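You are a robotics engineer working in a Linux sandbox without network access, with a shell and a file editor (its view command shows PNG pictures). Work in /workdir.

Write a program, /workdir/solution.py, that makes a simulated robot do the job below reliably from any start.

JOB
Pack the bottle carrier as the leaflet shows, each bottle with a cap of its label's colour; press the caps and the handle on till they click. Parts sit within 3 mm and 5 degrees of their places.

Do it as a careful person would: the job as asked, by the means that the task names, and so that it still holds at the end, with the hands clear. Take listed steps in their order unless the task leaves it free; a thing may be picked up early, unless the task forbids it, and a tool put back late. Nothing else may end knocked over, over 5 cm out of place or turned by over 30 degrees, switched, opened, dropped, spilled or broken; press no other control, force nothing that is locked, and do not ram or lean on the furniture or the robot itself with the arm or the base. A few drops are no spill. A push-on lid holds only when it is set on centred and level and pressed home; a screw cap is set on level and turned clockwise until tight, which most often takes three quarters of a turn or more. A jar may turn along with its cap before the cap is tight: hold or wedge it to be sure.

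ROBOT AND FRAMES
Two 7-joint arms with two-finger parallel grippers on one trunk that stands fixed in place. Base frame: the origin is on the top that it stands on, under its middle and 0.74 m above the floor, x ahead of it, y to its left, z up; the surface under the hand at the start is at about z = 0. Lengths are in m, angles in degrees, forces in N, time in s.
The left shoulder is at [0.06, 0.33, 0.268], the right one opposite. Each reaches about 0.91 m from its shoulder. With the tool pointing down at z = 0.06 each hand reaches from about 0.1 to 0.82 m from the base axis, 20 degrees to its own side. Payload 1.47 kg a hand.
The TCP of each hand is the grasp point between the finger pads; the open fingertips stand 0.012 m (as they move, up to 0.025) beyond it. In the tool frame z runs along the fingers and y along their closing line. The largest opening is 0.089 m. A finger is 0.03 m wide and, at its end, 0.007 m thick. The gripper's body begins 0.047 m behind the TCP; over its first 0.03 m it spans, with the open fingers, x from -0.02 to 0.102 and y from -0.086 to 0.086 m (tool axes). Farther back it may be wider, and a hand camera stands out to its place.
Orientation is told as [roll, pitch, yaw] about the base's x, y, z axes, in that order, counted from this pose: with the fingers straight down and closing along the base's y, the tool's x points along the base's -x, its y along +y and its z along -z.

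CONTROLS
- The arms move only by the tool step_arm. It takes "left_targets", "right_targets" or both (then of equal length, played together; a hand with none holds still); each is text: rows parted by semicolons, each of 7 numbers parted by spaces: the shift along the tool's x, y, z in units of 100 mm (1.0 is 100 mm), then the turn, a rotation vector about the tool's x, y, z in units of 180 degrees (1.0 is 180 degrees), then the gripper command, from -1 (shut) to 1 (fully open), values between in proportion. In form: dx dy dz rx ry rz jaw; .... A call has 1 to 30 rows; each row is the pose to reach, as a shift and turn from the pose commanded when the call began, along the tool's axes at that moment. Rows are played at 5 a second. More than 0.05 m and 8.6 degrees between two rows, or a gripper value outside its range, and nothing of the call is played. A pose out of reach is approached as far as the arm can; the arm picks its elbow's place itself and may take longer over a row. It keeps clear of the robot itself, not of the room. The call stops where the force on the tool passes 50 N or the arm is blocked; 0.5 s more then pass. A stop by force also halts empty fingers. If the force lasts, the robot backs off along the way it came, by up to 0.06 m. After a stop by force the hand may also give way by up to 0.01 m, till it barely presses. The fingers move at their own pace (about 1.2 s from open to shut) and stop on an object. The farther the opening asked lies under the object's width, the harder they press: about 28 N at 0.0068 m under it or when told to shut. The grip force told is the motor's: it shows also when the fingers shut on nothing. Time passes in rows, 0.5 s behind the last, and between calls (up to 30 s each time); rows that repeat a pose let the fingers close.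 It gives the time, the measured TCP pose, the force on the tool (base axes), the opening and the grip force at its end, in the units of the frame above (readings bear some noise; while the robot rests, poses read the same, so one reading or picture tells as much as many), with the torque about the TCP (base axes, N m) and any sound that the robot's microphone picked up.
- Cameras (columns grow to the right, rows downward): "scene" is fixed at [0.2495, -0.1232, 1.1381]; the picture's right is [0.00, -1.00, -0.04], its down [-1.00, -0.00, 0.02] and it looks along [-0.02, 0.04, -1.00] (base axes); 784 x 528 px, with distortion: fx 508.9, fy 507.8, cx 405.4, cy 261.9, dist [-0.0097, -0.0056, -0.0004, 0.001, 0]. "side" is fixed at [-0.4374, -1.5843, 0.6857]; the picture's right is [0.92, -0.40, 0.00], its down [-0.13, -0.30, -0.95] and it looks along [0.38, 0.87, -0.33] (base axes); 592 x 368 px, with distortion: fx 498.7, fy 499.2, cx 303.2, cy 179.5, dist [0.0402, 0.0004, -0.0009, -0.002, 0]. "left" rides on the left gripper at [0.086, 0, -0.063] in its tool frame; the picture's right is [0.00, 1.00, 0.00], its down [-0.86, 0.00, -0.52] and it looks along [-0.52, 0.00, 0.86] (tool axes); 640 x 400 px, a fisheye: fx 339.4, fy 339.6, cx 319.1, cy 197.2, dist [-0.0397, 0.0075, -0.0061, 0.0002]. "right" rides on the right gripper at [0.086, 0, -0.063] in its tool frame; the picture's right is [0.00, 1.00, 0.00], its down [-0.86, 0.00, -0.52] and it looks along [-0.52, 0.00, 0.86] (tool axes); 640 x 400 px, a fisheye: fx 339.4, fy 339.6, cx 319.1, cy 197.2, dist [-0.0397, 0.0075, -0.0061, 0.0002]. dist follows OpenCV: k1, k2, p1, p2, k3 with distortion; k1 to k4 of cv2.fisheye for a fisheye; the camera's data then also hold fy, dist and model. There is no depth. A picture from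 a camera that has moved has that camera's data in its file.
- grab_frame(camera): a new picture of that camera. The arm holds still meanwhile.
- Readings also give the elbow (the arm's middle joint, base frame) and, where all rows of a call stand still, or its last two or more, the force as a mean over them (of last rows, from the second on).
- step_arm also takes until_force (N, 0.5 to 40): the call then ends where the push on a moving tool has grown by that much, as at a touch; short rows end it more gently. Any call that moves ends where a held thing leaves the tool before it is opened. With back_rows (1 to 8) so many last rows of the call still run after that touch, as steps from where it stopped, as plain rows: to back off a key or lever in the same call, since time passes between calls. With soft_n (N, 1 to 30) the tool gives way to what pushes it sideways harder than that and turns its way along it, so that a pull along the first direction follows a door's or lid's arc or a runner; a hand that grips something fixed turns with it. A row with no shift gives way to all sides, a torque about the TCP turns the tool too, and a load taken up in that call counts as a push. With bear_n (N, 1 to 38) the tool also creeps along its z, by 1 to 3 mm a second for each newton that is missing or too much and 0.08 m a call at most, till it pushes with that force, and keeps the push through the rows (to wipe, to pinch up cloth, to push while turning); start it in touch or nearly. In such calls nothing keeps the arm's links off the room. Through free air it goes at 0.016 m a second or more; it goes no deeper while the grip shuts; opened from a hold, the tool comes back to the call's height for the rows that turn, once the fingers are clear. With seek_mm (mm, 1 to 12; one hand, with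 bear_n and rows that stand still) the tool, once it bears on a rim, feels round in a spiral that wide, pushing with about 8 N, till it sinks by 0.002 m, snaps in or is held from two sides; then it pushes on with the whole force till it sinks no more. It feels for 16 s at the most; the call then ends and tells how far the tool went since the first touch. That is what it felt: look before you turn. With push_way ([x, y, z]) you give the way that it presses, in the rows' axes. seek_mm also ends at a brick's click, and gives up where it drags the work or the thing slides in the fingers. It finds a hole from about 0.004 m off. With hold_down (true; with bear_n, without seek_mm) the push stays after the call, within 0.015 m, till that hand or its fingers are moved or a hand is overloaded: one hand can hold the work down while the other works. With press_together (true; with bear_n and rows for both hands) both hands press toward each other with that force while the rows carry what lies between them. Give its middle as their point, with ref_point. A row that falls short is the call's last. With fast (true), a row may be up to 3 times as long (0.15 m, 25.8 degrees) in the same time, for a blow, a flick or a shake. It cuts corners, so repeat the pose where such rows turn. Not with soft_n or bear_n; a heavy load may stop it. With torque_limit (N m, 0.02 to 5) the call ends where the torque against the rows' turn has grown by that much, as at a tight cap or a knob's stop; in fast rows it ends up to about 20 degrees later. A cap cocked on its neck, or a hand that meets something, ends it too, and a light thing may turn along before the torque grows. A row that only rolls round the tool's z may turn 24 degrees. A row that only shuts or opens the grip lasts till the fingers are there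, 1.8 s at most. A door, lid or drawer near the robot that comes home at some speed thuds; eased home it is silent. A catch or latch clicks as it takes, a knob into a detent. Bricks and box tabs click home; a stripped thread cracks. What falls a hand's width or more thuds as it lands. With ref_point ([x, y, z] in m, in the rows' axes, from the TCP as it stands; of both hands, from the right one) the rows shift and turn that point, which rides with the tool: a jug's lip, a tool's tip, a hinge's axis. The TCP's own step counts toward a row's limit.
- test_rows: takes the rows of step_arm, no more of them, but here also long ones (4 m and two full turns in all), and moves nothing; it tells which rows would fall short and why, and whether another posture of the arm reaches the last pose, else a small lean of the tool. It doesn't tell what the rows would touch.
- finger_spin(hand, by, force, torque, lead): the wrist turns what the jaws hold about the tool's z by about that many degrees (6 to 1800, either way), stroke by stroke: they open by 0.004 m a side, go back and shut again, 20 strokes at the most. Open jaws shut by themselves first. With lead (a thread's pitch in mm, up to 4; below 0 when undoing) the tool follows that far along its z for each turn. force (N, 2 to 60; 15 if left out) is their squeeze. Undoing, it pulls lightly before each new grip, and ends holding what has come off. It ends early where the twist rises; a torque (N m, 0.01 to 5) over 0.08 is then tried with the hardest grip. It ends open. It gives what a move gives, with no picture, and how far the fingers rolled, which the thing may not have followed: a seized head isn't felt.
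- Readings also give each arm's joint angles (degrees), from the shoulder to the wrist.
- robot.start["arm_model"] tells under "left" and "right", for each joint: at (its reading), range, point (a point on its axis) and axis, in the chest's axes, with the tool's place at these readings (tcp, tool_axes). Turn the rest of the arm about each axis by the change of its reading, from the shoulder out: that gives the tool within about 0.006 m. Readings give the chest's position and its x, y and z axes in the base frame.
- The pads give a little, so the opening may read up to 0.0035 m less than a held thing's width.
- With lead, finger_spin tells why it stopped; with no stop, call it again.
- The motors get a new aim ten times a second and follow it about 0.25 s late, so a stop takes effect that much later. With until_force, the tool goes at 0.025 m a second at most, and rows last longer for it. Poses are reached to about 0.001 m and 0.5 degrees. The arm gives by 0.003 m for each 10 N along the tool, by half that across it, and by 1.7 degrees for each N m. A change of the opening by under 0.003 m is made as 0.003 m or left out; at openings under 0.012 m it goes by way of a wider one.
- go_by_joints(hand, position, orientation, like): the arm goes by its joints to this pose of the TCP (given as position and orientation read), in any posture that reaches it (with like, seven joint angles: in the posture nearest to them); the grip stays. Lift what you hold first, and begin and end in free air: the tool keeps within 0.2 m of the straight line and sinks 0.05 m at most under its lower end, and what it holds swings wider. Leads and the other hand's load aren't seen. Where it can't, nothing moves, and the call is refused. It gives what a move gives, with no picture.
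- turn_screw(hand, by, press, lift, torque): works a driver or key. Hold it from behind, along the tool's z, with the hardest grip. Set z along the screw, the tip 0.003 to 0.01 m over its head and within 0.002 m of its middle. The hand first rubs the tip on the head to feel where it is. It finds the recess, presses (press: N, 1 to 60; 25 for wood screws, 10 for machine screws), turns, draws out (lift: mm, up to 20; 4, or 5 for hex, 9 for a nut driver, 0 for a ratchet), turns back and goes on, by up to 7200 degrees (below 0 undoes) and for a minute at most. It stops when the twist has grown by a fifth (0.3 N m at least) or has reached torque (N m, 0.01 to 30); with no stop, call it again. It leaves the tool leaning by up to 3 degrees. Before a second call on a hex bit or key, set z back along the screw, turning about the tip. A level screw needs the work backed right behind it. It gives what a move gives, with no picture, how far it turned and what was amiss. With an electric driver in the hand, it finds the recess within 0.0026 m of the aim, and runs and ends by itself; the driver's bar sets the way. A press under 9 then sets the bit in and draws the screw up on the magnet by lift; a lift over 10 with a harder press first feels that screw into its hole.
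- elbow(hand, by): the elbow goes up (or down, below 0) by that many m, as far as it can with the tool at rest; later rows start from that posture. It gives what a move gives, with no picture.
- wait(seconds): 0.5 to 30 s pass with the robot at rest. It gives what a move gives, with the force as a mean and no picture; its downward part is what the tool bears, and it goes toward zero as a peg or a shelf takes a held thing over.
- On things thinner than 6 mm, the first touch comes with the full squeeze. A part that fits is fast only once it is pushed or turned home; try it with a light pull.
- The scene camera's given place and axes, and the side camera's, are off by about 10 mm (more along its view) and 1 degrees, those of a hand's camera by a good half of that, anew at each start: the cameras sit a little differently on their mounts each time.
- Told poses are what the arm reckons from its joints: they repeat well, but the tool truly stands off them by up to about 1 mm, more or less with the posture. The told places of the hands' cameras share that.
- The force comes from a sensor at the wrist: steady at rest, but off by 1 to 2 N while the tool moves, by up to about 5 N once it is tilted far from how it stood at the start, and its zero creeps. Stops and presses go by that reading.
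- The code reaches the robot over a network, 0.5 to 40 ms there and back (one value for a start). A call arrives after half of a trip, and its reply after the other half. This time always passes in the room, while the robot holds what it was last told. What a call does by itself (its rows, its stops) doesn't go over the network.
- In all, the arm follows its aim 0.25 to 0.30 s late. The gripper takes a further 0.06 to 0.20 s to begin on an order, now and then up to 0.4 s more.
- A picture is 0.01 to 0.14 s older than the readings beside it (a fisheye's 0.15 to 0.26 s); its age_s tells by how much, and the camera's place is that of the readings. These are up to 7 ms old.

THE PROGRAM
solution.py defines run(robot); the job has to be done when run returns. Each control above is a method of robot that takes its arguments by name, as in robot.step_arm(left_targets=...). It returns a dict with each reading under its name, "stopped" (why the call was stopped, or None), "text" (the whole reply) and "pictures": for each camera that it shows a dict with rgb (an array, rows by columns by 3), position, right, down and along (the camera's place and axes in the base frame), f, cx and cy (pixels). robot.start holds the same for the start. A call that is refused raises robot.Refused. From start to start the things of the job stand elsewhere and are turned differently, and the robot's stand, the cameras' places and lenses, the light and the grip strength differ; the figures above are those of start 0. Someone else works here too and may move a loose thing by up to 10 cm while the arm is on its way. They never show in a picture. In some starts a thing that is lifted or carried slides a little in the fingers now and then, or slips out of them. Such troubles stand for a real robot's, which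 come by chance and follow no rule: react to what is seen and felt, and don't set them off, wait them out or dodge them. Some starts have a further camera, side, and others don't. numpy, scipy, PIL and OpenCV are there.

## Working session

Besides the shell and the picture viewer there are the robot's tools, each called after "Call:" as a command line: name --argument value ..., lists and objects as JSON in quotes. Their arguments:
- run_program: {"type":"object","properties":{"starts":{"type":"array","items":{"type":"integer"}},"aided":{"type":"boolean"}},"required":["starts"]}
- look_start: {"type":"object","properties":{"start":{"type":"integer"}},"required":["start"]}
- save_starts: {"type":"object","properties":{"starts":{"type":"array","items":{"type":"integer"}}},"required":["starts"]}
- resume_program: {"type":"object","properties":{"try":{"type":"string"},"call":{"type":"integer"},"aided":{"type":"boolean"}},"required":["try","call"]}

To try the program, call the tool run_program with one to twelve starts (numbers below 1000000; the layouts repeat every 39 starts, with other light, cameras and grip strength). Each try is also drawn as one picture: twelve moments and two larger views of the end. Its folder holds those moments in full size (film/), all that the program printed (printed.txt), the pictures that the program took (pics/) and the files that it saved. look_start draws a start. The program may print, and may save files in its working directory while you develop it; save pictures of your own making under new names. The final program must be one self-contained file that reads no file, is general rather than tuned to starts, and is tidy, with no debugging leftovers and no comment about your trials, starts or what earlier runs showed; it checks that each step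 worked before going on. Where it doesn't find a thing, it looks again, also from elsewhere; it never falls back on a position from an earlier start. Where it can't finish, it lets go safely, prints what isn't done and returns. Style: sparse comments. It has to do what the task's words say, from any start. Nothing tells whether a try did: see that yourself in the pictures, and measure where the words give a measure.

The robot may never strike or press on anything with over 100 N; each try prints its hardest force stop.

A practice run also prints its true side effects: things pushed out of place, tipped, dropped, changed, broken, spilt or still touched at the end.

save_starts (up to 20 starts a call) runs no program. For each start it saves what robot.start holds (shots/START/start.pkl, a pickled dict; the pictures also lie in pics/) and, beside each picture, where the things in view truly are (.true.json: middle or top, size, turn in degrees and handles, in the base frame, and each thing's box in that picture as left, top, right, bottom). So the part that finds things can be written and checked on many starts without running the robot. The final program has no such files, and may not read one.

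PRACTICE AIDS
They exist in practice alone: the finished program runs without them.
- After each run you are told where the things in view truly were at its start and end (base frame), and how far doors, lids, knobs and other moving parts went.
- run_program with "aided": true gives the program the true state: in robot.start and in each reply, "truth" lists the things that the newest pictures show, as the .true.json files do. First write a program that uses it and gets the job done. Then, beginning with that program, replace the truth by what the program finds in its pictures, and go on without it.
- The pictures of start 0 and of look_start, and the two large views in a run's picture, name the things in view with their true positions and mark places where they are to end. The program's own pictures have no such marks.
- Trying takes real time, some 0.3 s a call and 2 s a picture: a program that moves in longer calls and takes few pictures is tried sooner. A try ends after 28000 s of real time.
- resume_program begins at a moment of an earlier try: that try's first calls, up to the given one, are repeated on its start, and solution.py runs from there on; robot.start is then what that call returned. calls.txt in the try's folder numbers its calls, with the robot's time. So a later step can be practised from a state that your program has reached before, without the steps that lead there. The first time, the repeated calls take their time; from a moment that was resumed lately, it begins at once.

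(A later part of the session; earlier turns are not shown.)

```bash
cd /workdir; cat src/j_job.py
```

```text
# ---------------------------------------------------------------- the job

CAP_SEAT, HANDLE_SEAT = 0.1024, 0.1677
ENTRY = {"long": RIM - FLOOR, "short": RIM - FLOOR, "bottle": RIM - FLOOR, "cap": 0.125 - CAP_SEAT,
         "handle": PEG - HANDLE_SEAT}  # how far above its seat a part first meets the carrier
LET_GO = {"long": 0.032, "short": 0.005}
SIDEWAYS = 0.0005 * np.array([0, 1, -1, 0, 2, -2, 1, -1, 3, -3, 4, -4])
TEST = [0.003]
SPIRAL = np.r_[[0 * EZ], 0.001 * circle(4), 0.002 * circle(8)]


def steps_for(order):
    """Each part with its seat in the carrier's frame, in the leaflet's order."""
    cells = [(colour, shift(CELL_X * (i - 1), y, FLOOR)) for i, colour in enumerate(order) for y in both(CELL_Y)]
    return ([Thing("long", T=shift(z=FLOOR))] + [Thing("short", T=planar(x, 0, 90, FLOOR)) for x in both(CELL_Y)]
            + [Thing("bottle", colour, T) for colour, T in cells]
            + [Thing("cap", colour, T @ shift(z=CAP_SEAT)) for colour, T in cells]
            + [Thing("handle", T=shift(z=HANDLE_SEAT))])


def measure(shot, thing, others, side, degrees):
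    """The place of a thing in a close picture, which has to show it about where it is expected."""
    trial = thing.at(thing.T)
    share, length = fit([(shot, trial, others)], [resting(trial, side, degrees, 0.0006, 0.05)], (10, 5, 2.5))[0]
    if share < 0.3 or length < 15:
        raise Trouble(f"the {thing} is not where it was")
    return trial.T


class Job(Survey):
    def ways_to_put(self, room, kind, seat, G):
        low = shift(z=LET_GO.get(kind, 0)) @ seat
        ways = [way_to_put(F @ G, OVER - low[2, 3]) for F in copies(kind, low)]
        return room.visits(ways, GRIP[kind][3] + 0.008)

    def choose_grip(self, things, step):
        """Yields an arm, a thing, the pitch and the way to take it so that it can be put in its seat."""
        kind, seat, ways = step.kind, self.world.one("carrier").T @ step.T, {}
        room = functools.cache(self.world.room)

        @functools.cache
        def putting(hand, pitch):
            return next(self.ways_to_put(room(hand), kind, seat, grip_on(kind, pitch)), (np.inf,))[0]

        def taking(option):
            hand, thing, pitch = option
            if not np.isfinite(putting(hand, pitch)):
                return np.inf
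            G, lift = grip_on(kind, pitch), OVER - thing.T[2, 3]
            found = room(hand, thing).visits([way_to_take(F @ G, lift) for F in copies(kind, thing.T)], GRIP[kind][4])
            cost, first = next(found, (np.inf, None))
            ways[option] = itertools.chain([first], (way for _, way in itertools.islice(found, 1)))
            return cost + putting(hand, pitch)

        options = [(abs(pitch) / 20 + 0.3 * self.arms[hand].parked, (hand, thing, pitch))
                   for hand in HANDS for thing in things for pitch in PITCHES]
        for _, option in cheapest(options, taking):
            for way in ways[option]:
                yield self.arms[option[0]], option[1], option[2], way

    def supply(self, step):
        if step.kind in HALF:
            self.need("rack")
            return [t for t in self.world.dividers() if t.kind == step.kind]
        return self.need(step.kind, step.colour)

    def go_over(self, step):
        """Brings a hand over a part for this step; gives the arm, the part and the tool's pose on it."""
        world = self.world
        for _ in range(4):
            self.need("carrier")
            for arm, thing, pitch, way in itertools.islice(self.choose_grip(self.supply(step), step), 16):
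                self.make_room_for(arm)
                room, arm.opening = world.room(arm.hand), GRIP[step.kind][4]
                path = arm.route(way[0], room)
                if path and arm.can_play(path + [way[1]]):
                    break
            else:
                raise Trouble(f"no hand can take the {step}")
            arm.travel(way[0], room)
            before, self.checked = thing.T, []
            G = inv(before) @ way[1]
            self.look(arm)
            source = world.one("rack") if step.kind in HALF else thing
            if source not in self.checked:
                world.forget(source)
                continue
            thing = min(self.supply(step), key=lambda t: apart(t.T, before)[0])
            grasp = min((F @ G for F in copies(step.kind, thing.T)), key=lambda T: apart(T, way[1])[1])
            way = way_to_take(grasp, OVER - thing.T[2, 3])
            if apart(thing.T, before)[0] < 0.02 and next(world.room(arm.hand, thing).visits([way], arm.opening), None):
                arm.way = way
                return arm, thing.at(grasp @ inv(grip_on(step.kind, pitch))), grip_on(step.kind, pitch), source
        raise Trouble(f"the {step} was not found where it was looked for")

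    def take(self, step):
        world, kind = self.world, step.kind
        arm, thing, G, source = self.go_over(step)
        arm.move(arm.way[0])
        arm.lower(thing.T @ G @ shift(z=-0.04))
        shot = arm.look()
        others = world.around(shot, but=source)
        if kind in HALF:
            others += [t for t in world.dividers() if apart(t.T, thing.T)[0] > 0.02]
            others.append(Thing("rack", T=source.T, parts=rack_shape()))
        T = measure(shot, thing, others, 0.003, 2 * (kind not in ("bottle", "cap")))
        arm.move(T @ G @ shift(z=-0.025))
        arm.lower(T @ G)
        arm.grip(0)
        if not arm.holds(kind):
            arm.grip(GRIP[kind][4])
            raise Trouble(f"the fingers did not close on the {step}")
        held = inv(G) @ from_vec(to_vec(G @ inv(arm.pose) @ T) * (1, 0, 1, 0, 1, 0))
        arm.load, arm.taken_from = Thing(kind, step.colour, held, hand=arm.hand), T
        try:
            arm.back_out()
        finally:
            self.check_grip(arm)
        if kind in HALF:
            world.slots.remove(min(world.slots, key=lambda slot: abs(slot[1] - apply(inv(source.T), T[:3, 3])[1])))
            world.things[world.things.index(source)] = world.model("rack", None).at(source.T)
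        else:
            world.forget(source)
        world.due[source.kind, source.colour] -= kind not in HALF
        return arm

    def check_grip(self, arm):
        if not arm.holds(arm.load.kind):
            load, arm.load = arm.load, None
            raise Trouble(f"the {load} left the fingers")

    def check_load(self, arm, shot):
        """Measures how the part lies in the fingers, where it may have slid down."""
        self.check_grip(arm)
        load, tried = arm.load, []
        if load.kind in HALF:
            return
        for slid in (0, 0.005, 0.01, 0.015):
            trial = load.at(load.T)
            trial.place.expect((0.003, 0.0004, 0.003, 0.3, 2, 0.1), shift(z=GRIP[load.kind][1]))
            trial.place.T = load.T @ shift(z=-slid)
            share, _ = fit([(shot, trial, self.world.around(shot))], [trial.place], (8, 4, 2.5))[0]
            tried.append((share - 3 * slid, trial))
        share, best = max(tried, key=lambda t: t[0])
        if share > 0.3:
            arm.load = best
        return share  # dev

    def lookout(self, arm, room, T):
        """A pose near T from which the hand's camera has the carrier in view past the load."""
        carrier, ahead = self.world.one("carrier"), np.cross(EZ, T[:3, 1])

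        def worth(P):
            shot = arm.preview(P)
            others = self.world.around(shot, arm.load, carrier)
            seen = min(sight_of(shot, carrier, others)[0], len(outline_of(shot, carrier, others)[0]) / 400, 0.6)
            clear = np.isfinite(strain(arm.hand, P)) and room.free([P], arm.gap, arm.load) > 0.015
            return seen * clear - apart(P, T)[0]

        return max((shift(*(d * ahead + up * EZ)) @ T for d in (0, -0.04, -0.08, -0.12, 0.04) for up in (0, 0.04)), key=worth)

    def go_to_seat(self, arm, step):
        """Brings the part close over its seat; gives the seat as the hand's camera measures it there."""
        world, kind = self.world, step.kind
        for _ in range(4):
            carrier = self.need("carrier")[0]
            room, before = world.room(arm.hand), carrier.T
            self.make_room_for(arm)
            for _, way in itertools.islice(self.ways_to_put(room, kind, before @ step.T, inv(arm.load.T)), 6):
                spot = self.lookout(arm, room, way[0])
                path = arm.route(spot, room)
                if path and arm.can_play(path + [*way]):
                    break
            else:
                raise Trouble(f"the {step} cannot be brought to its seat")
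            arm.travel(spot, room)
            local = min(copies(kind, step.T), key=lambda F: apart(before @ F, way[1] @ arm.load.T)[1])
            shot = arm.look()
            self.check_load(arm, shot)
            if not world.follow(shot, carrier, arm.load):
                world.forget(carrier)
            elif apart(carrier.T, before)[0] < 0.012:
                break
        else:
            raise Trouble("the carrier was not found where it was looked for")
        over = shift(z=ENTRY[kind] + (0.025 if kind == "cap" else 0.014)) @ carrier.T @ local @ inv(arm.load.T)
        arm.move(pose((*over[:2, 3], arm.aim[2, 3]), over[:3, :3]))
        arm.way = way
        arm.lower(over)
        shot = arm.look()
        self.check_load(arm, shot)
        C = measure(shot, carrier, world.around(shot, arm.load, carrier), 0.0012, 0.4)
        carrier.place.T = planar(*C[:2, 3], yaw_of(C))
        if kind == "cap":
            bottle = Thing("bottle", step.colour, C @ local @ shift(z=-CAP_SEAT))
            bottle.parts = bottle.parts[-1:]
            return measure(shot, bottle, [fingers_in(shot), arm.load], 0.0015, 0) @ shift(z=CAP_SEAT)
        return C @ local

    def height(self, arm, seat, point=(0, 0, 0)):
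        """How far a point of the load is above the level of its seat."""
        return apply(inv(seat) @ arm.pose @ arm.load.T, point)[2]

    def aim_load(self, arm, L, point):
        """Brings the load to the pose L, till that point of it is as near sideways as the arm gets."""
        T = L @ inv(arm.load.T)
        for _ in range(3):
            arm.line(T)
            miss = apply(inv(L) @ arm.pose @ arm.load.T, point) - point
            if abs(miss[1]) < 0.0003:
                break
            T = shift(*L[:3, 1] * -miss[1]) @ T

    def level_on_rim(self, arm, seat):
        """Rests a divider on the rim beside its grooves, which sets it level and shows how deep it hangs."""
        kind = arm.load.kind
        rim = seat @ shift(0, 0.005, ENTRY[kind])
        arm.line(shift(z=0.012) @ rim @ inv(arm.load.T))
        free = arm.wrench  # dev
        if not arm.feel(shift(z=-0.012) @ rim @ inv(arm.load.T), 10, 0.002):
            raise Trouble(f"the {arm.load} did not meet the rim")
        self.note("rim", 0, arm, seat, 0 * EX, free)  # dev
        pads = np.array([GRIP[kind][0], 0, GRIP[kind][1]])
        off = inv(rim) @ arm.pose @ arm.load.T
        level = planar(*(apply(off, pads) - pads)[:2], yaw_of(off)) @ turn(EX, np.degrees(to_vec(off)[3]))
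        arm.load.place.T = inv(arm.pose) @ rim @ level
        arm.line(shift(z=0.003) @ rim @ inv(arm.load.T))

    def slot_in(self, arm, seat):
        """Sets one corner of a divider in its groove, then the other, and lowers it."""
        self.level_on_rim(arm, seat)
        kind, held = arm.load.kind, inv(arm.load.T)
        near, rim = HALF[kind] * EX, ENTRY[kind]
        tilt = np.degrees(0.0035 / HALF[kind])

        def corner_at(x, y, z, pitch, yaw=0.0):
            return seat @ shift(HALF[kind] + x, y, rim + z) @ turn(EZ, yaw) @ turn(EY, pitch) @ shift(-HALF[kind])

        for y in np.r_[TEST, SIDEWAYS]:
            self.aim_load(arm, corner_at(-0.0005, y, 0.002, tilt), near)
            free = arm.wrench
            arm.line(shift(z=-0.006) @ arm.aim)
            self.note("near", y, arm, seat, near, free)  # dev
            if (arm.wrench - free)[2] < 1.8:
                break
            arm.line(shift(z=0.006) @ arm.aim)
        else:
            raise Trouble(f"the {arm.load} did not find its groove")
        y = apply(inv(seat) @ arm.pose @ arm.load.T, near)[1]
        for side in np.r_[TEST, SIDEWAYS * 1.6]:
            yaw = np.degrees((y - side) / 2 / HALF[kind])
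            arm.line(corner_at(0.0005, y, -0.004, tilt, yaw) @ held)
            free = arm.wrench
            arm.line(shift(z=-0.0065) @ arm.aim)
            self.note("far", side, arm, seat, -near, free)  # dev
            if (arm.wrench - free)[3:] @ seat[:3, 1] < 0.09:
                break
        else:
            raise Trouble(f"the {arm.load} did not find its second groove")
        arm.line(corner_at(0, y, -0.009, 0, yaw) @ held)
        low = corner_at(0, y, LET_GO[kind] - rim, 0, yaw) @ held
        for wide in (0.0012, 0.0018, 0.0025, 0.0025):
            touched = arm.feel(low, 4, 0.003)
            self.note("down", wide, arm, seat, 0 * EX, free)  # dev
            if not touched or arm.pose[2, 3] < low[2, 3] + 0.004:
                return
            pressed = pose((*low[:2, 3], arm.pose[2, 3] - 0.004), low[:3, :3])
            arm.play([shift(*wide * d) @ pressed for d in circle(10)] + [pressed])
            self.note("wig", wide, arm, seat, 0 * EX, free)  # dev
        raise Trouble(f"the {arm.load} sticks")

    def push_in(self, arm, seat):
        """Feels for the opening, and lowers the part till it rests within reach of its seat."""
        kind, held = arm.load.kind, inv(arm.load.T)
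        for offset in SPIRAL:
            here = shift(*offset) @ seat
            arm.line(shift(z=ENTRY[kind] + 0.003) @ here @ held)
            free = arm.wrench
            if not arm.feel(shift(z=ENTRY[kind] - 0.007) @ here @ held, 3.5, 0.0015):
                arm.feel(shift(z=-0.003) @ here @ held, 5, 0.004)
            self.note("push", offset[0], arm, seat, 0 * EX, free)  # dev
            if self.height(arm, seat) < ENTRY[kind] / 2:
                return
            arm.line(pose((*arm.aim[:2, 3], (shift(z=ENTRY[kind] + 0.003) @ here @ held)[2, 3]), arm.aim[:3, :3]))
        raise Trouble(f"the {arm.load} did not go in")

    def note(self, *a):
        pass

    def let_go(self, arm):
        arm.grip(GRIP[arm.load.kind][3] + 0.008)
        arm.load = None
        arm.back_out()

    def press(self, arm, point, force):
        """Presses on a point of the carrier's frame with the fingertips; gives how far above it they stopped."""
        world = self.world
        at, room = apply(world.one("carrier").T, point), world.room(arm.hand)
        arm.opening, ways = 0.0, []
        for yaw, pitch in itertools.product(range(0, 360, 15), (0, -15, 15, 30)):
            T = planar(*at[:2], yaw, at[2] + 0.006) @ FLIP @ turn(EY, pitch) @ shift(-0.013 * np.sign(-pitch), 0, -tip(0))
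            ways.append(way_to_put(T, OVER - at[2] + 0.01))
        for _, way in itertools.islice(room.visits(ways, 0.0), 6):
            path = arm.route(way[0], room)
            if path and arm.can_play(path + [way[1]]):
                break
        else:
            raise Trouble("the fingertips cannot get there")
        arm.travel(way[0], room)
        arm.grip(0)
        arm.way = way
        arm.feel(way[1], force, 0.01) or arm.feel(shift(z=-0.012 - 0.0007 * force) @ way[1], force, 0.0015)
        height = arm.pose[2, 3] - way[1][2, 3] + 0.006
        arm.back_out()
        return height

    def pack(self, step):
        kind = step.kind
        arm = next((arm for arm in self.arms.values() if arm.load), None) or self.take(step)
        seat = self.go_to_seat(arm, step)
        snaps = arm.snaps
        self.slot_in(arm, seat) if kind in HALF else self.push_in(arm, seat)
        if kind in ("cap", "handle") and arm.snaps == snaps:
            arm.feel(shift(z=-0.014) @ arm.aim, 17, 0.001)
        self.world.packed.append(step)
        self.let_go(arm)
        if kind in HALF:
            self.note("height", self.press(arm, apply(step.T, (0.012, 0, HEIGHT[kind])), 8), arm)
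        elif kind != "bottle" and arm.snaps == snaps:
            self.note("height", self.press(arm, apply(step.T, (0, 0, HEIGHT[kind])), 38), arm)

    def work(self):
        self.prepare()
        for step in steps_for(self.order or COLOURS)[len(self.world.packed):]:
            for _ in range(3):
                try:
                    self.pack(step)
                    break
                except Trouble as trouble:
                    print(f"{step}: {trouble}")
                    for arm in self.arms.values():
                        arm.back_out()
            else:
                return
        for arm in self.arms.values():
            self.park(arm)


def run(robot):
    Job(robot).work()
```

```bash
cd /workdir; cat src/a_geom.py src/b_vision.py src/c_shapes.py
```

```text
"""Packs the bottle carrier: dividers, bottles, caps and handle, in the leaflet's order."""
import copy
import functools
import heapq
import itertools

import cv2
import numpy as np
from scipy.spatial.transform import Rotation

HANDS = ("left", "right")
DOWN = np.diag([-1.0, 1.0, -1.0])
EX, EY, EZ = np.eye(3)


# ---------------------------------------------------------------- poses

def unit(v):
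    return v / (np.linalg.norm(v, axis=-1, keepdims=True) + 1e-12)


def circle(n):
    a = np.linspace(0, 2 * np.pi, n, endpoint=False)
    return np.stack([np.cos(a), np.sin(a), 0 * a], 1)


def pose(p=(0, 0, 0), R=None):
    T = np.eye(4)
    T[:3, 3] = p
    if R is not None:
        T[:3, :3] = R
    return T


def shift(x=0.0, y=0.0, z=0.0):
    return pose((x, y, z))


def turn(axis, degrees):
    return pose(R=Rotation.from_rotvec(np.radians(degrees) * np.asarray(axis)).as_matrix())


def planar(x, y, yaw=0.0, z=0.0):
    return shift(x, y, z) @ turn(EZ, yaw)


def inv(T):
    return pose(-T[:3, :3].T @ T[:3, 3], T[:3, :3].T)


def apply(T, P):
    return np.asarray(P, float) @ T[:3, :3].T + T[:3, 3]


def to_vec(T):
    return np.r_[T[:3, 3], Rotation.from_matrix(T[:3, :3]).as_rotvec()]


def from_vec(v):
    return pose(v[:3], Rotation.from_rotvec(v[3:]).as_matrix())


def twist(F):
    """Maps a small motion of the frame F to the same motion in the frame that F is told in."""
    R = F[:3, :3]
    return np.block([[R, np.cross(F[:3, 3], R.T).T], [np.zeros((3, 3)), R]])


def yaw_of(T):
    return np.degrees(np.arctan2(T[1, 0], T[0, 0]))


def apart(A, B):
    """Distance in m and angle in degrees between two poses."""
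    v = to_vec(inv(A) @ B)
    return np.linalg.norm(v[:3]), np.degrees(np.linalg.norm(v[3:]))


def blend(A, B, s):
    return A @ from_vec(s * to_vec(inv(A) @ B))


def read_pose(reply, hand):
    R = Rotation.from_euler("xyz", reply[hand + "_orientation"], degrees=True).as_matrix()
    return pose(reply[hand + "_position"], R @ DOWN)


# ---------------------------------------------------------------- solids

class Box:
    def __init__(self, x, y, z, skin, bevel=0.0):
        lo, hi = np.sort([x, y, z], axis=1).T
        self.mid, self.half = (lo + hi) / 2, (hi - lo) / 2
        self.skin, self.bevel = skin, bevel

    def depth(self, eye, rays):
        """How far along each ray it is hit."""
        k = 1 / np.where(np.abs(rays) < 1e-9, 1e-9, rays)
        mid, half = (self.mid - eye) * k, np.abs(self.half * k)
        near, far = (mid - half).max(-1), (mid + half).min(-1)
        return np.where((near < far) & (near > 0), near, np.inf)

    def distance(self, P):
        d = np.abs(P - self.mid) - self.half
        return np.linalg.norm(np.maximum(d, 0), axis=-1) + np.minimum(d.max(-1), 0)

    def surface(self, step):
        """Points of the surface, with outward normals as long as the area they stand for."""
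        out = []
        for a, s in itertools.product(range(3), (-1, 1)):
            n = np.maximum(np.ceil(2 * self.half / step), 1).astype(int)
            ticks = [(np.arange(k) + 0.5) * 2 / k - 1 for k in n]
            ticks[a] = [s]
            P = np.array(list(itertools.product(*ticks))) * self.half + self.mid
            area = 4 * self.half.prod() / self.half[a] / len(P)
            out.append(np.stack([P, 0 * P + s * area * np.eye(3)[a]]))
        return np.concatenate(out, 1)

    def cloud(self, step):
        """Points of the surface, edges included."""
        ticks = [np.linspace(-1, 1, 2 + int(2 * h / step)) for h in self.half]
        P = np.stack(np.meshgrid(*ticks), -1).reshape(-1, 3)
        return P[np.abs(P).max(1) > 0.999] * self.half + self.mid

    def outline(self, eye, step):
        """Points of the silhouette, with its tangents and outward normals."""
        out, core, rel = [], self.half - self.bevel, eye - self.mid
        for a, b, c in ((0, 1, 2), (1, 2, 0), (2, 0, 1)):
            for sb, sc in itertools.product((-1, 1), repeat=2):
                if (sb * rel[b] > core[b]) == (sc * rel[c] > core[c]):
                    continue
                n = max(1, int(2 * core[a] / step))
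                P = np.zeros((n, 3))
                P[:, a] = (np.arange(n) + 0.5 - n / 2) * 2 * core[a] / n
                P[:, b], P[:, c] = sb * core[b], sc * core[c]
                T = np.tile(np.eye(3)[a], (n, 1))
                N = unit(np.cross(T, P - rel))
                N *= np.sign(sb * N[:, b] + sc * N[:, c])[:, None]
                out.append(np.stack([self.mid + P + self.bevel * N, T, N]))
        return np.concatenate(out, 1) if out else np.zeros((3, 0, 3))


class Rod:
    """An upright cylinder."""

    def __init__(self, r, z, skin, bevel=0.0, x=0.0):
        self.mid = np.array([x, 0, (z[0] + z[1]) / 2])
        self.half = np.array([r, r, abs(z[1] - z[0]) / 2])
        self.skin, self.bevel = skin, bevel

    def depth(self, eye, rays):
        e = eye - self.mid
        a = (rays[..., :2] ** 2).sum(-1) + 1e-12
        b = rays[..., :2] @ e[:2] / a
        disc = b * b - (e[:2] @ e[:2] - self.half[0] ** 2) / a
        root = np.sqrt(np.maximum(disc, 0))
        k = 1 / np.where(np.abs(rays[..., 2]) < 1e-9, 1e-9, rays[..., 2])
        near = np.maximum(-b - root, -e[2] * k - np.abs(self.half[2] * k))
        far = np.minimum(-b + root, -e[2] * k + np.abs(self.half[2] * k))
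        return np.where((disc > 0) & (near < far) & (near > 0), near, np.inf)

    def distance(self, P):
        Q = P - self.mid
        side = np.hypot(Q[..., 0], Q[..., 1]) - self.half[0]
        end = np.abs(Q[..., 2]) - self.half[2]
        return np.hypot(np.maximum(side, 0), np.maximum(end, 0)) + np.minimum(np.maximum(side, end), 0)

    def surface(self, step):
        r, h = self.half[0], self.half[2]
        U, n = circle(max(8, int(2 * np.pi * r / step))), int(np.ceil(2 * h / step))
        out = [(r * U + EZ * h * (2 * i + 1 - n) / n, U * 4 * np.pi * r * h / n / len(U)) for i in range(n)]
        out += [(k * r * U + s * h * EZ, 0 * U + s * EZ * np.pi * r * r / 2 / len(U))
                for s in (-1, 1) for k in (0.5, 0.87)]
        P, N = np.concatenate(out, 1)
        return np.stack([P + self.mid, N])

    def cloud(self, step):
        rim = self.half[0] * circle(max(8, int(2 * np.pi * self.half[0] / step)))
        heights = np.linspace(-1, 1, 2 + int(2 * self.half[2] / step)) * self.half[2]
        return np.concatenate([rim + z * EZ for z in heights] + [rim / 2 + heights[-1] * EZ]) + self.mid

    def outline(self, eye, step):
        r, h, rel = self.half[0] - self.bevel, self.half[2] - self.bevel, eye - self.mid
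        out_way = circle(max(12, int(2 * np.pi * r / step)))
        rows = []
        for s in (-1, 1):
            U = out_way[(out_way @ rel > r) != (s * rel[2] > h)]
            rows.append((r * U + s * h * EZ, np.cross(EZ, U), U + s * EZ))
        away = np.hypot(rel[0], rel[1])
        if away > r:
            n = max(1, int(2 * h / step))
            for s in (-1, 1):
                b = np.arctan2(rel[1], rel[0]) + s * np.arccos(r / away)
                U = np.tile([np.cos(b), np.sin(b), 0], (n, 1))
                rows.append((r * U + np.outer((np.arange(n) + 0.5 - n / 2) * 2 * h / n, EZ), U * 0 + EZ, U))
        P, T, U = (np.concatenate(v) for v in zip(*rows))
        N = unit(np.cross(T, P - rel))
        N *= np.sign((N * U).sum(1))[:, None]
        return np.stack([self.mid + P + self.bevel * N, T, N])


class Ring(Rod):
    """The border of a round mark on a level face; or of a band round a rod, at its top (1) or foot (-1)."""

    def __init__(self, r, z, skin, border=0):
        super().__init__(r, (z, z + 1e-5), skin)
        self.border = border

    def outline(self, eye, step):
        U = circle(max(16, int(2 * np.pi * self.half[0] / step)))
        U = U[U @ unit((eye - self.mid) * (1, 1, 0)) > 0.5] if self.border else U
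        P, T = self.mid + self.half[0] * U, np.cross(EZ, U)
        N = unit(np.cross(T, P - eye))
        return np.stack([P, T, N * np.sign((N * (self.border * EZ if self.border else U)).sum(1))[:, None]])


# ---------------------------------------------------------------- cameras

LENS = shift(0.0859, 0.0, -0.0638) @ turn(EY, -31.165) @ turn(EZ, 90)


class Guess:
    """A pose that is being estimated, with what is known about it beforehand."""

    def __init__(self, T, spread):
        self.T = T.copy()
        self.expect(spread)

    def expect(self, spread, frame=np.eye(4)):
        """Spread in m and degrees, along the axes of a frame that is told in the pose's own; zero fixes an axis."""
        root = twist(inv(frame)) / np.maximum(np.r_[spread[:3], np.radians(spread[3:])], 1e-7)[:, None]
        self.prior, self.info = self.T.copy(), root.T @ root


def ramp(v, lo, hi):
    return np.clip((v - lo) / (hi - lo), 0, 1)


def balance(rgb):
    """The picture in units of the colour of the green table top."""
    v = cv2.blur(rgb, (5, 5))[::4, ::4].reshape(-1, 3) + 1
    tone = np.log(v[:, ::2] / v[:, 1:2])
    greenish = (tone < (-0.02, 0)).all(1) & (tone > (-0.4, -0.5)).all(1) & (v[:, 1] > 40)
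    top = greenish if greenish.sum() > 50 else np.ones(len(v), bool)
    for width in (0.1, 0.06):
        off = np.linalg.norm(tone - np.median(tone[top], 0), axis=1)
        top = top & (off <= max(width, np.percentile(off[top], 20)))
    r, b = np.exp(np.median(tone[top], 0))
    return rgb / (np.array([r, 1, b]) * np.percentile(v[top, 1], 65)).astype(np.float32)


def classify(image):
    """How much each pixel looks like each material."""
    v = cv2.GaussianBlur(image, (0, 0), 0.8) + 0.05
    r, b, light = np.log(v[..., 0] / v[..., 1]), np.log(v[..., 2] / v[..., 1]), v.max(-1)
    lit = ramp(light, 0.12, 0.25)
    red = ramp(r + 1.5 * b, 0.45, 0.7) * ramp(r, 0.42, 0.6) * lit
    grey = ramp(np.hypot(r - 0.15, b - 0.17), 0.22, 0.12) * ramp(r + b, 0.1, 0.2)
    return {
        "table": ramp(np.hypot(r, b), 0.16, 0.08) * ramp(r + b, 0.2, 0.1) * ramp(light, 0.25, 0.45),
        "red": red,
        "blue": ramp(b - r, 0.2, 0.4) * ramp(b, 0.22, 0.38) * lit,
        "green": ramp(r + b, -0.17, -0.36) * ramp(r, 0.32, 0.22) * lit,
        "wood": ramp(r - b, 0.25, 0.45) * ramp(r, 0.2, 0.3) * (1 - red) * lit,
        "paper": grey * ramp(light, 0.8, 1.2),
        "ink": ramp(r - b, 0.1, 0.2) * ramp(r, 0.18, 0.26) + ramp(np.hypot(r, b), 0.3, 0.45) * (r < 0.18),
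        "black": ramp(light, 0.85, 0.6),
    }


class Shot:
    """One picture. Its camera stands at base @ error @ lens @ mount."""

    def __init__(self, pic, mount, hand=None, tool=None, gap=0.0):
        self.image = balance(np.asarray(pic["rgb"], np.float32)[..., :3])
        self.looks = classify(self.image)
        self.size = np.array(self.image.shape[1::-1])
        self.f = np.array([pic["f"], pic.get("fy", pic["f"])])
        self.c = np.array([pic["cx"], pic["cy"]])
        self.k = np.r_[np.asarray(pic.get("dist", []), float), np.zeros(5)][:5]
        self.fisheye = pic.get("model") == "fisheye"
        self.hand, self.gap, self.mount = hand, gap, mount
        self.lens = LENS if hand else np.eye(4)
        u, _, v = np.linalg.svd(np.stack([pic["right"], pic["down"], pic["along"]], 1))
        self.base = tool if hand else pose(pic["position"], u @ v)
        self.error = Guess(np.eye(4), (0.0005,) * 3 + (0.1,) * 3)

    @property
    def tool(self):
        return self.base @ self.error.T

    @property
    def camera(self):
        return self.tool @ self.lens @ self.mount.T

    def pixel(self, X):
        """Pixels of points given in the camera's frame."""
        k = self.k
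        if self.fisheye:
            r = np.hypot(X[..., 0], X[..., 1]) + 1e-12
            t = np.minimum(np.arctan2(r, X[..., 2]), 1.45)
            q = t * t
            m = X[..., :2] * (t * (1 + q * (k[0] + q * (k[1] + q * (k[2] + q * k[3])))) / r)[..., None]
        else:
            m = X[..., :2] / np.maximum(X[..., 2:], 1e-3)
            q = np.minimum((m * m).sum(-1, keepdims=True), 2.0)
            m = m * (1 + q * (k[0] + q * (k[1] + q * k[4])) + 2 * (m @ k[[3, 2]])[..., None]) + q * k[[3, 2]]
        return m * self.f + self.c

    def project(self, P):
        return self.pixel(apply(inv(self.camera), P))

    def rays(self, uv):
        """Directions of pixels in the base frame."""
        m = (np.asarray(uv, float) - self.c) / self.f
        d = np.linalg.norm(m, axis=-1, keepdims=True) + 1e-12
        t, k = d.copy(), self.k
        for _ in range(6):
            q = t * t
            t = d / (1 + q * (k[0] + q * (k[1] + (q * (k[2] + q * k[3]) if self.fisheye else 0))))
        t = t if self.fisheye else np.arctan(t)
        return np.concatenate([m / d * np.sin(t), np.cos(t)], -1) @ self.camera[:3, :3].T

    def on_plane(self, uv, z):
        d, eye = self.rays(uv), self.camera[:3, 3]
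        return eye + d * (z - eye[2]) / np.minimum(d[..., 2:], -1e-3)

    def inside(self, uv, margin=0):
        ok = ((uv > margin) & (uv < self.size - 1 - margin)).all(-1)
        return ok & (np.linalg.norm((uv - self.c) / self.f, axis=-1) < 1.0) if self.fisheye else ok


def sample(image, uv):
    """Bilinear samples at uv of any shape."""
    flat = uv.reshape(-1, 2).astype(np.float32)
    n = len(flat)
    flat = np.r_[flat, np.zeros((-n % 1024 + 1024 * (n == 0), 2), np.float32)].reshape(-1, 1024, 2)
    out = cv2.remap(image, flat, None, cv2.INTER_LINEAR, borderMode=cv2.BORDER_REPLICATE)
    return out.reshape((-1,) + image.shape[2:])[:n].reshape(uv.shape[:-1] + image.shape[2:])


# ---------------------------------------------------------------- the parts, each standing on z = 0

RIM, FLOOR, POST, PEG, PEG_X = 0.072, 0.008, 0.166, 0.178, 0.086
CELL_X, CELL_Y = 0.049, 0.0245
HALF = {"long": 0.0735, "short": 0.049}
HEIGHT = {"long": 0.06, "short": 0.06, "bottle": 0.125, "cap": 0.027, "handle": 0.016}
RACK = (("short", -0.04), ("short", 0.0), ("long", 0.04))
COLOURS = ("green", "red", "blue")


def both(v):
    return -v, v


def carrier_shape():
    parts = [Box(both(0.079), both(0.0545), (0, RIM), "wood", 0.0005)]
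    for s in (-1, 1):
        parts += [Box((s * 0.079, s * 0.093), both(0.013), (0, POST), "wood", 0.0015),
                  Rod(0.004, (POST, PEG), "wood", 0.0008, s * PEG_X)]
    return parts


def divider_shape(kind, y=0.0, z=0.0):
    half, across = HALF[kind], (y - 0.0025, y + 0.0025)
    low, high = (z, z + 0.03), (z + 0.03, z + 0.06)
    if kind == "long":
        spans = [(both(half), low), ((-half, -0.0275), high), (both(0.0215), high), ((0.0275, half), high)]
    else:
        spans = [(both(half), high), ((-half, -0.003), low), ((0.003, half), low)]
    return [Box(x, across, up, "wood", 0.0004) for x, up in spans]


def rack_shape(slots=()):
    parts = [Box(both(0.018), both(0.057), (0, FLOOR), "wood")]
    parts += [Box(both(0.018), (y - 0.011, y + 0.011), (FLOOR, 0.022), "wood") for _, y in RACK]
    return parts + [part for kind, y in slots for part in divider_shape(kind, y, FLOOR)]


def bottle_shape(colour):
    return [Rod(0.021, (0, 0.048), None, 0.001), Rod(0.021, (0.048, 0.074), colour, 0.001),
            Rod(0.019, (0.074, 0.081), colour, 0.002), Rod(0.015, (0.081, 0.092), None, 0.003),
            Ring(0.021, 0.021, colour, 1), Ring(0.021, 0.0485, colour, -1), Ring(0.017, 0.083, colour, 1),
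            Rod(0.0095, (0.092, 0.125), None, 0.001), Ring(0.007, 0.125, "wood")]


def leaflet_shape():
    """The sheet in its own plane: x to the reader's right, y up the page."""
    parts = [Box(both(0.21), (0, 0.3), (-0.003, 0), "paper")]
    for x, y, wide, high in [(0.107, 0.048, 0.047, 0.034), (-0.102, 0.045, 0.02, 0.025)] + [
            (x, y, 0.016, 0.011) for x in (-0.152, -0.051, 0.05, 0.15) for y in (0.127, 0.215)]:
        parts.append(Box((x - wide, x + wide), (y - high, y + high), (-0.001, 0.0002), "ink"))
    return parts


def tip(gap):
    """How far the fingertips stand beyond the grasp point."""
    return np.sqrt(0.055 ** 2 - (gap / 2 - 0.009) ** 2) - 0.0324


def finger_shape(gap):
    parts, end = [], tip(gap)
    for s in (-1, 1):
        for x, y, z, skin in ((0.0146, (0, 0.002), (-0.04, 0.0003), "black"),
                              (0.015, (0.002, 0.007), (-0.043, 0), "black"),
                              (0.0083, (0.006, 0.0132), (-0.043, -0.0102), "black"),
                              (0.02, (0, 0.018), (-0.07, -0.029), None),
                              (0.012, (0, 0.05), (-0.07, -0.038), None)):
            parts.append(Box(both(x), s * (gap / 2 + np.array(y)), end + np.array(z), skin))
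    return parts


@functools.lru_cache
def shape(kind, colour=None):
    if kind in HALF:
        return divider_shape(kind)
    return {"carrier": carrier_shape, "rack": lambda: rack_shape(RACK), "leaflet": leaflet_shape,
            "bottle": lambda: bottle_shape(colour),
            "cap": lambda: [Rod(0.012, (0, 0.027), colour, 0.0008)],
            "handle": lambda: [Box(both(0.1), both(0.012), (0, 0.016), "wood", 0.001)]}[kind]()


class Thing:
    """A part and its place: in the base frame, or in the tool frame of the hand that holds it."""

    def __init__(self, kind, colour=None, T=np.eye(4), parts=None, hand=None):
        self.kind, self.colour, self.hand = kind, colour, hand
        self.parts = parts or shape(kind, colour)
        self.place = Guess(T, (0,) * 6)
        self.packed = []

    def samples(self):
        """Points and normals of the outer surface, by skin."""
        found = {}
        for part in self.parts:
            P, N = part.surface(max(0.009, np.sort(part.half)[1] / 3.5))
            bare = np.all([p.distance(P + 1e-4 * unit(N)) > 0 for p in self.parts], 0)
            if part.skin and not getattr(part, "border", 0):
                found.setdefault(part.skin, []).append(np.stack([P, N])[:, bare])
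        return {skin: np.concatenate(v, 1).astype(np.float32) for skin, v in found.items()}

    def cloud(self):
        P = np.concatenate([p.cloud(0.015 if p.half.max() > 0.12 else 0.006) for p in self.parts])
        return P[(np.abs(P[:, :2]) > (0.07, 0.046)).any(1)] if self.kind == "carrier" else P

    def at(self, T):
        """The same thing in another place."""
        other = copy.copy(self)
        other.place = Guess(T, (0,) * 6)
        return other

    def __str__(self):
        return f"{self.colour} {self.kind}" if self.colour else self.kind + " divider" * (self.kind in HALF)

    @property
    def T(self):
        return self.place.T

    @property
    def contents(self):
        return [t.at(self.T @ t.T) for t in self.packed]

    def seen_from(self, shot):
        """Its pose in the frame of the picture's camera."""
        return inv(shot.lens @ shot.mount.T if self.hand else shot.camera) @ self.T

    def depth(self, shot, rays):
        back = inv(self.seen_from(shot))
        rays = rays @ back[:3, :3].T
        return np.min([p.depth(back[:3, 3], rays) for p in self.parts], 0)
```

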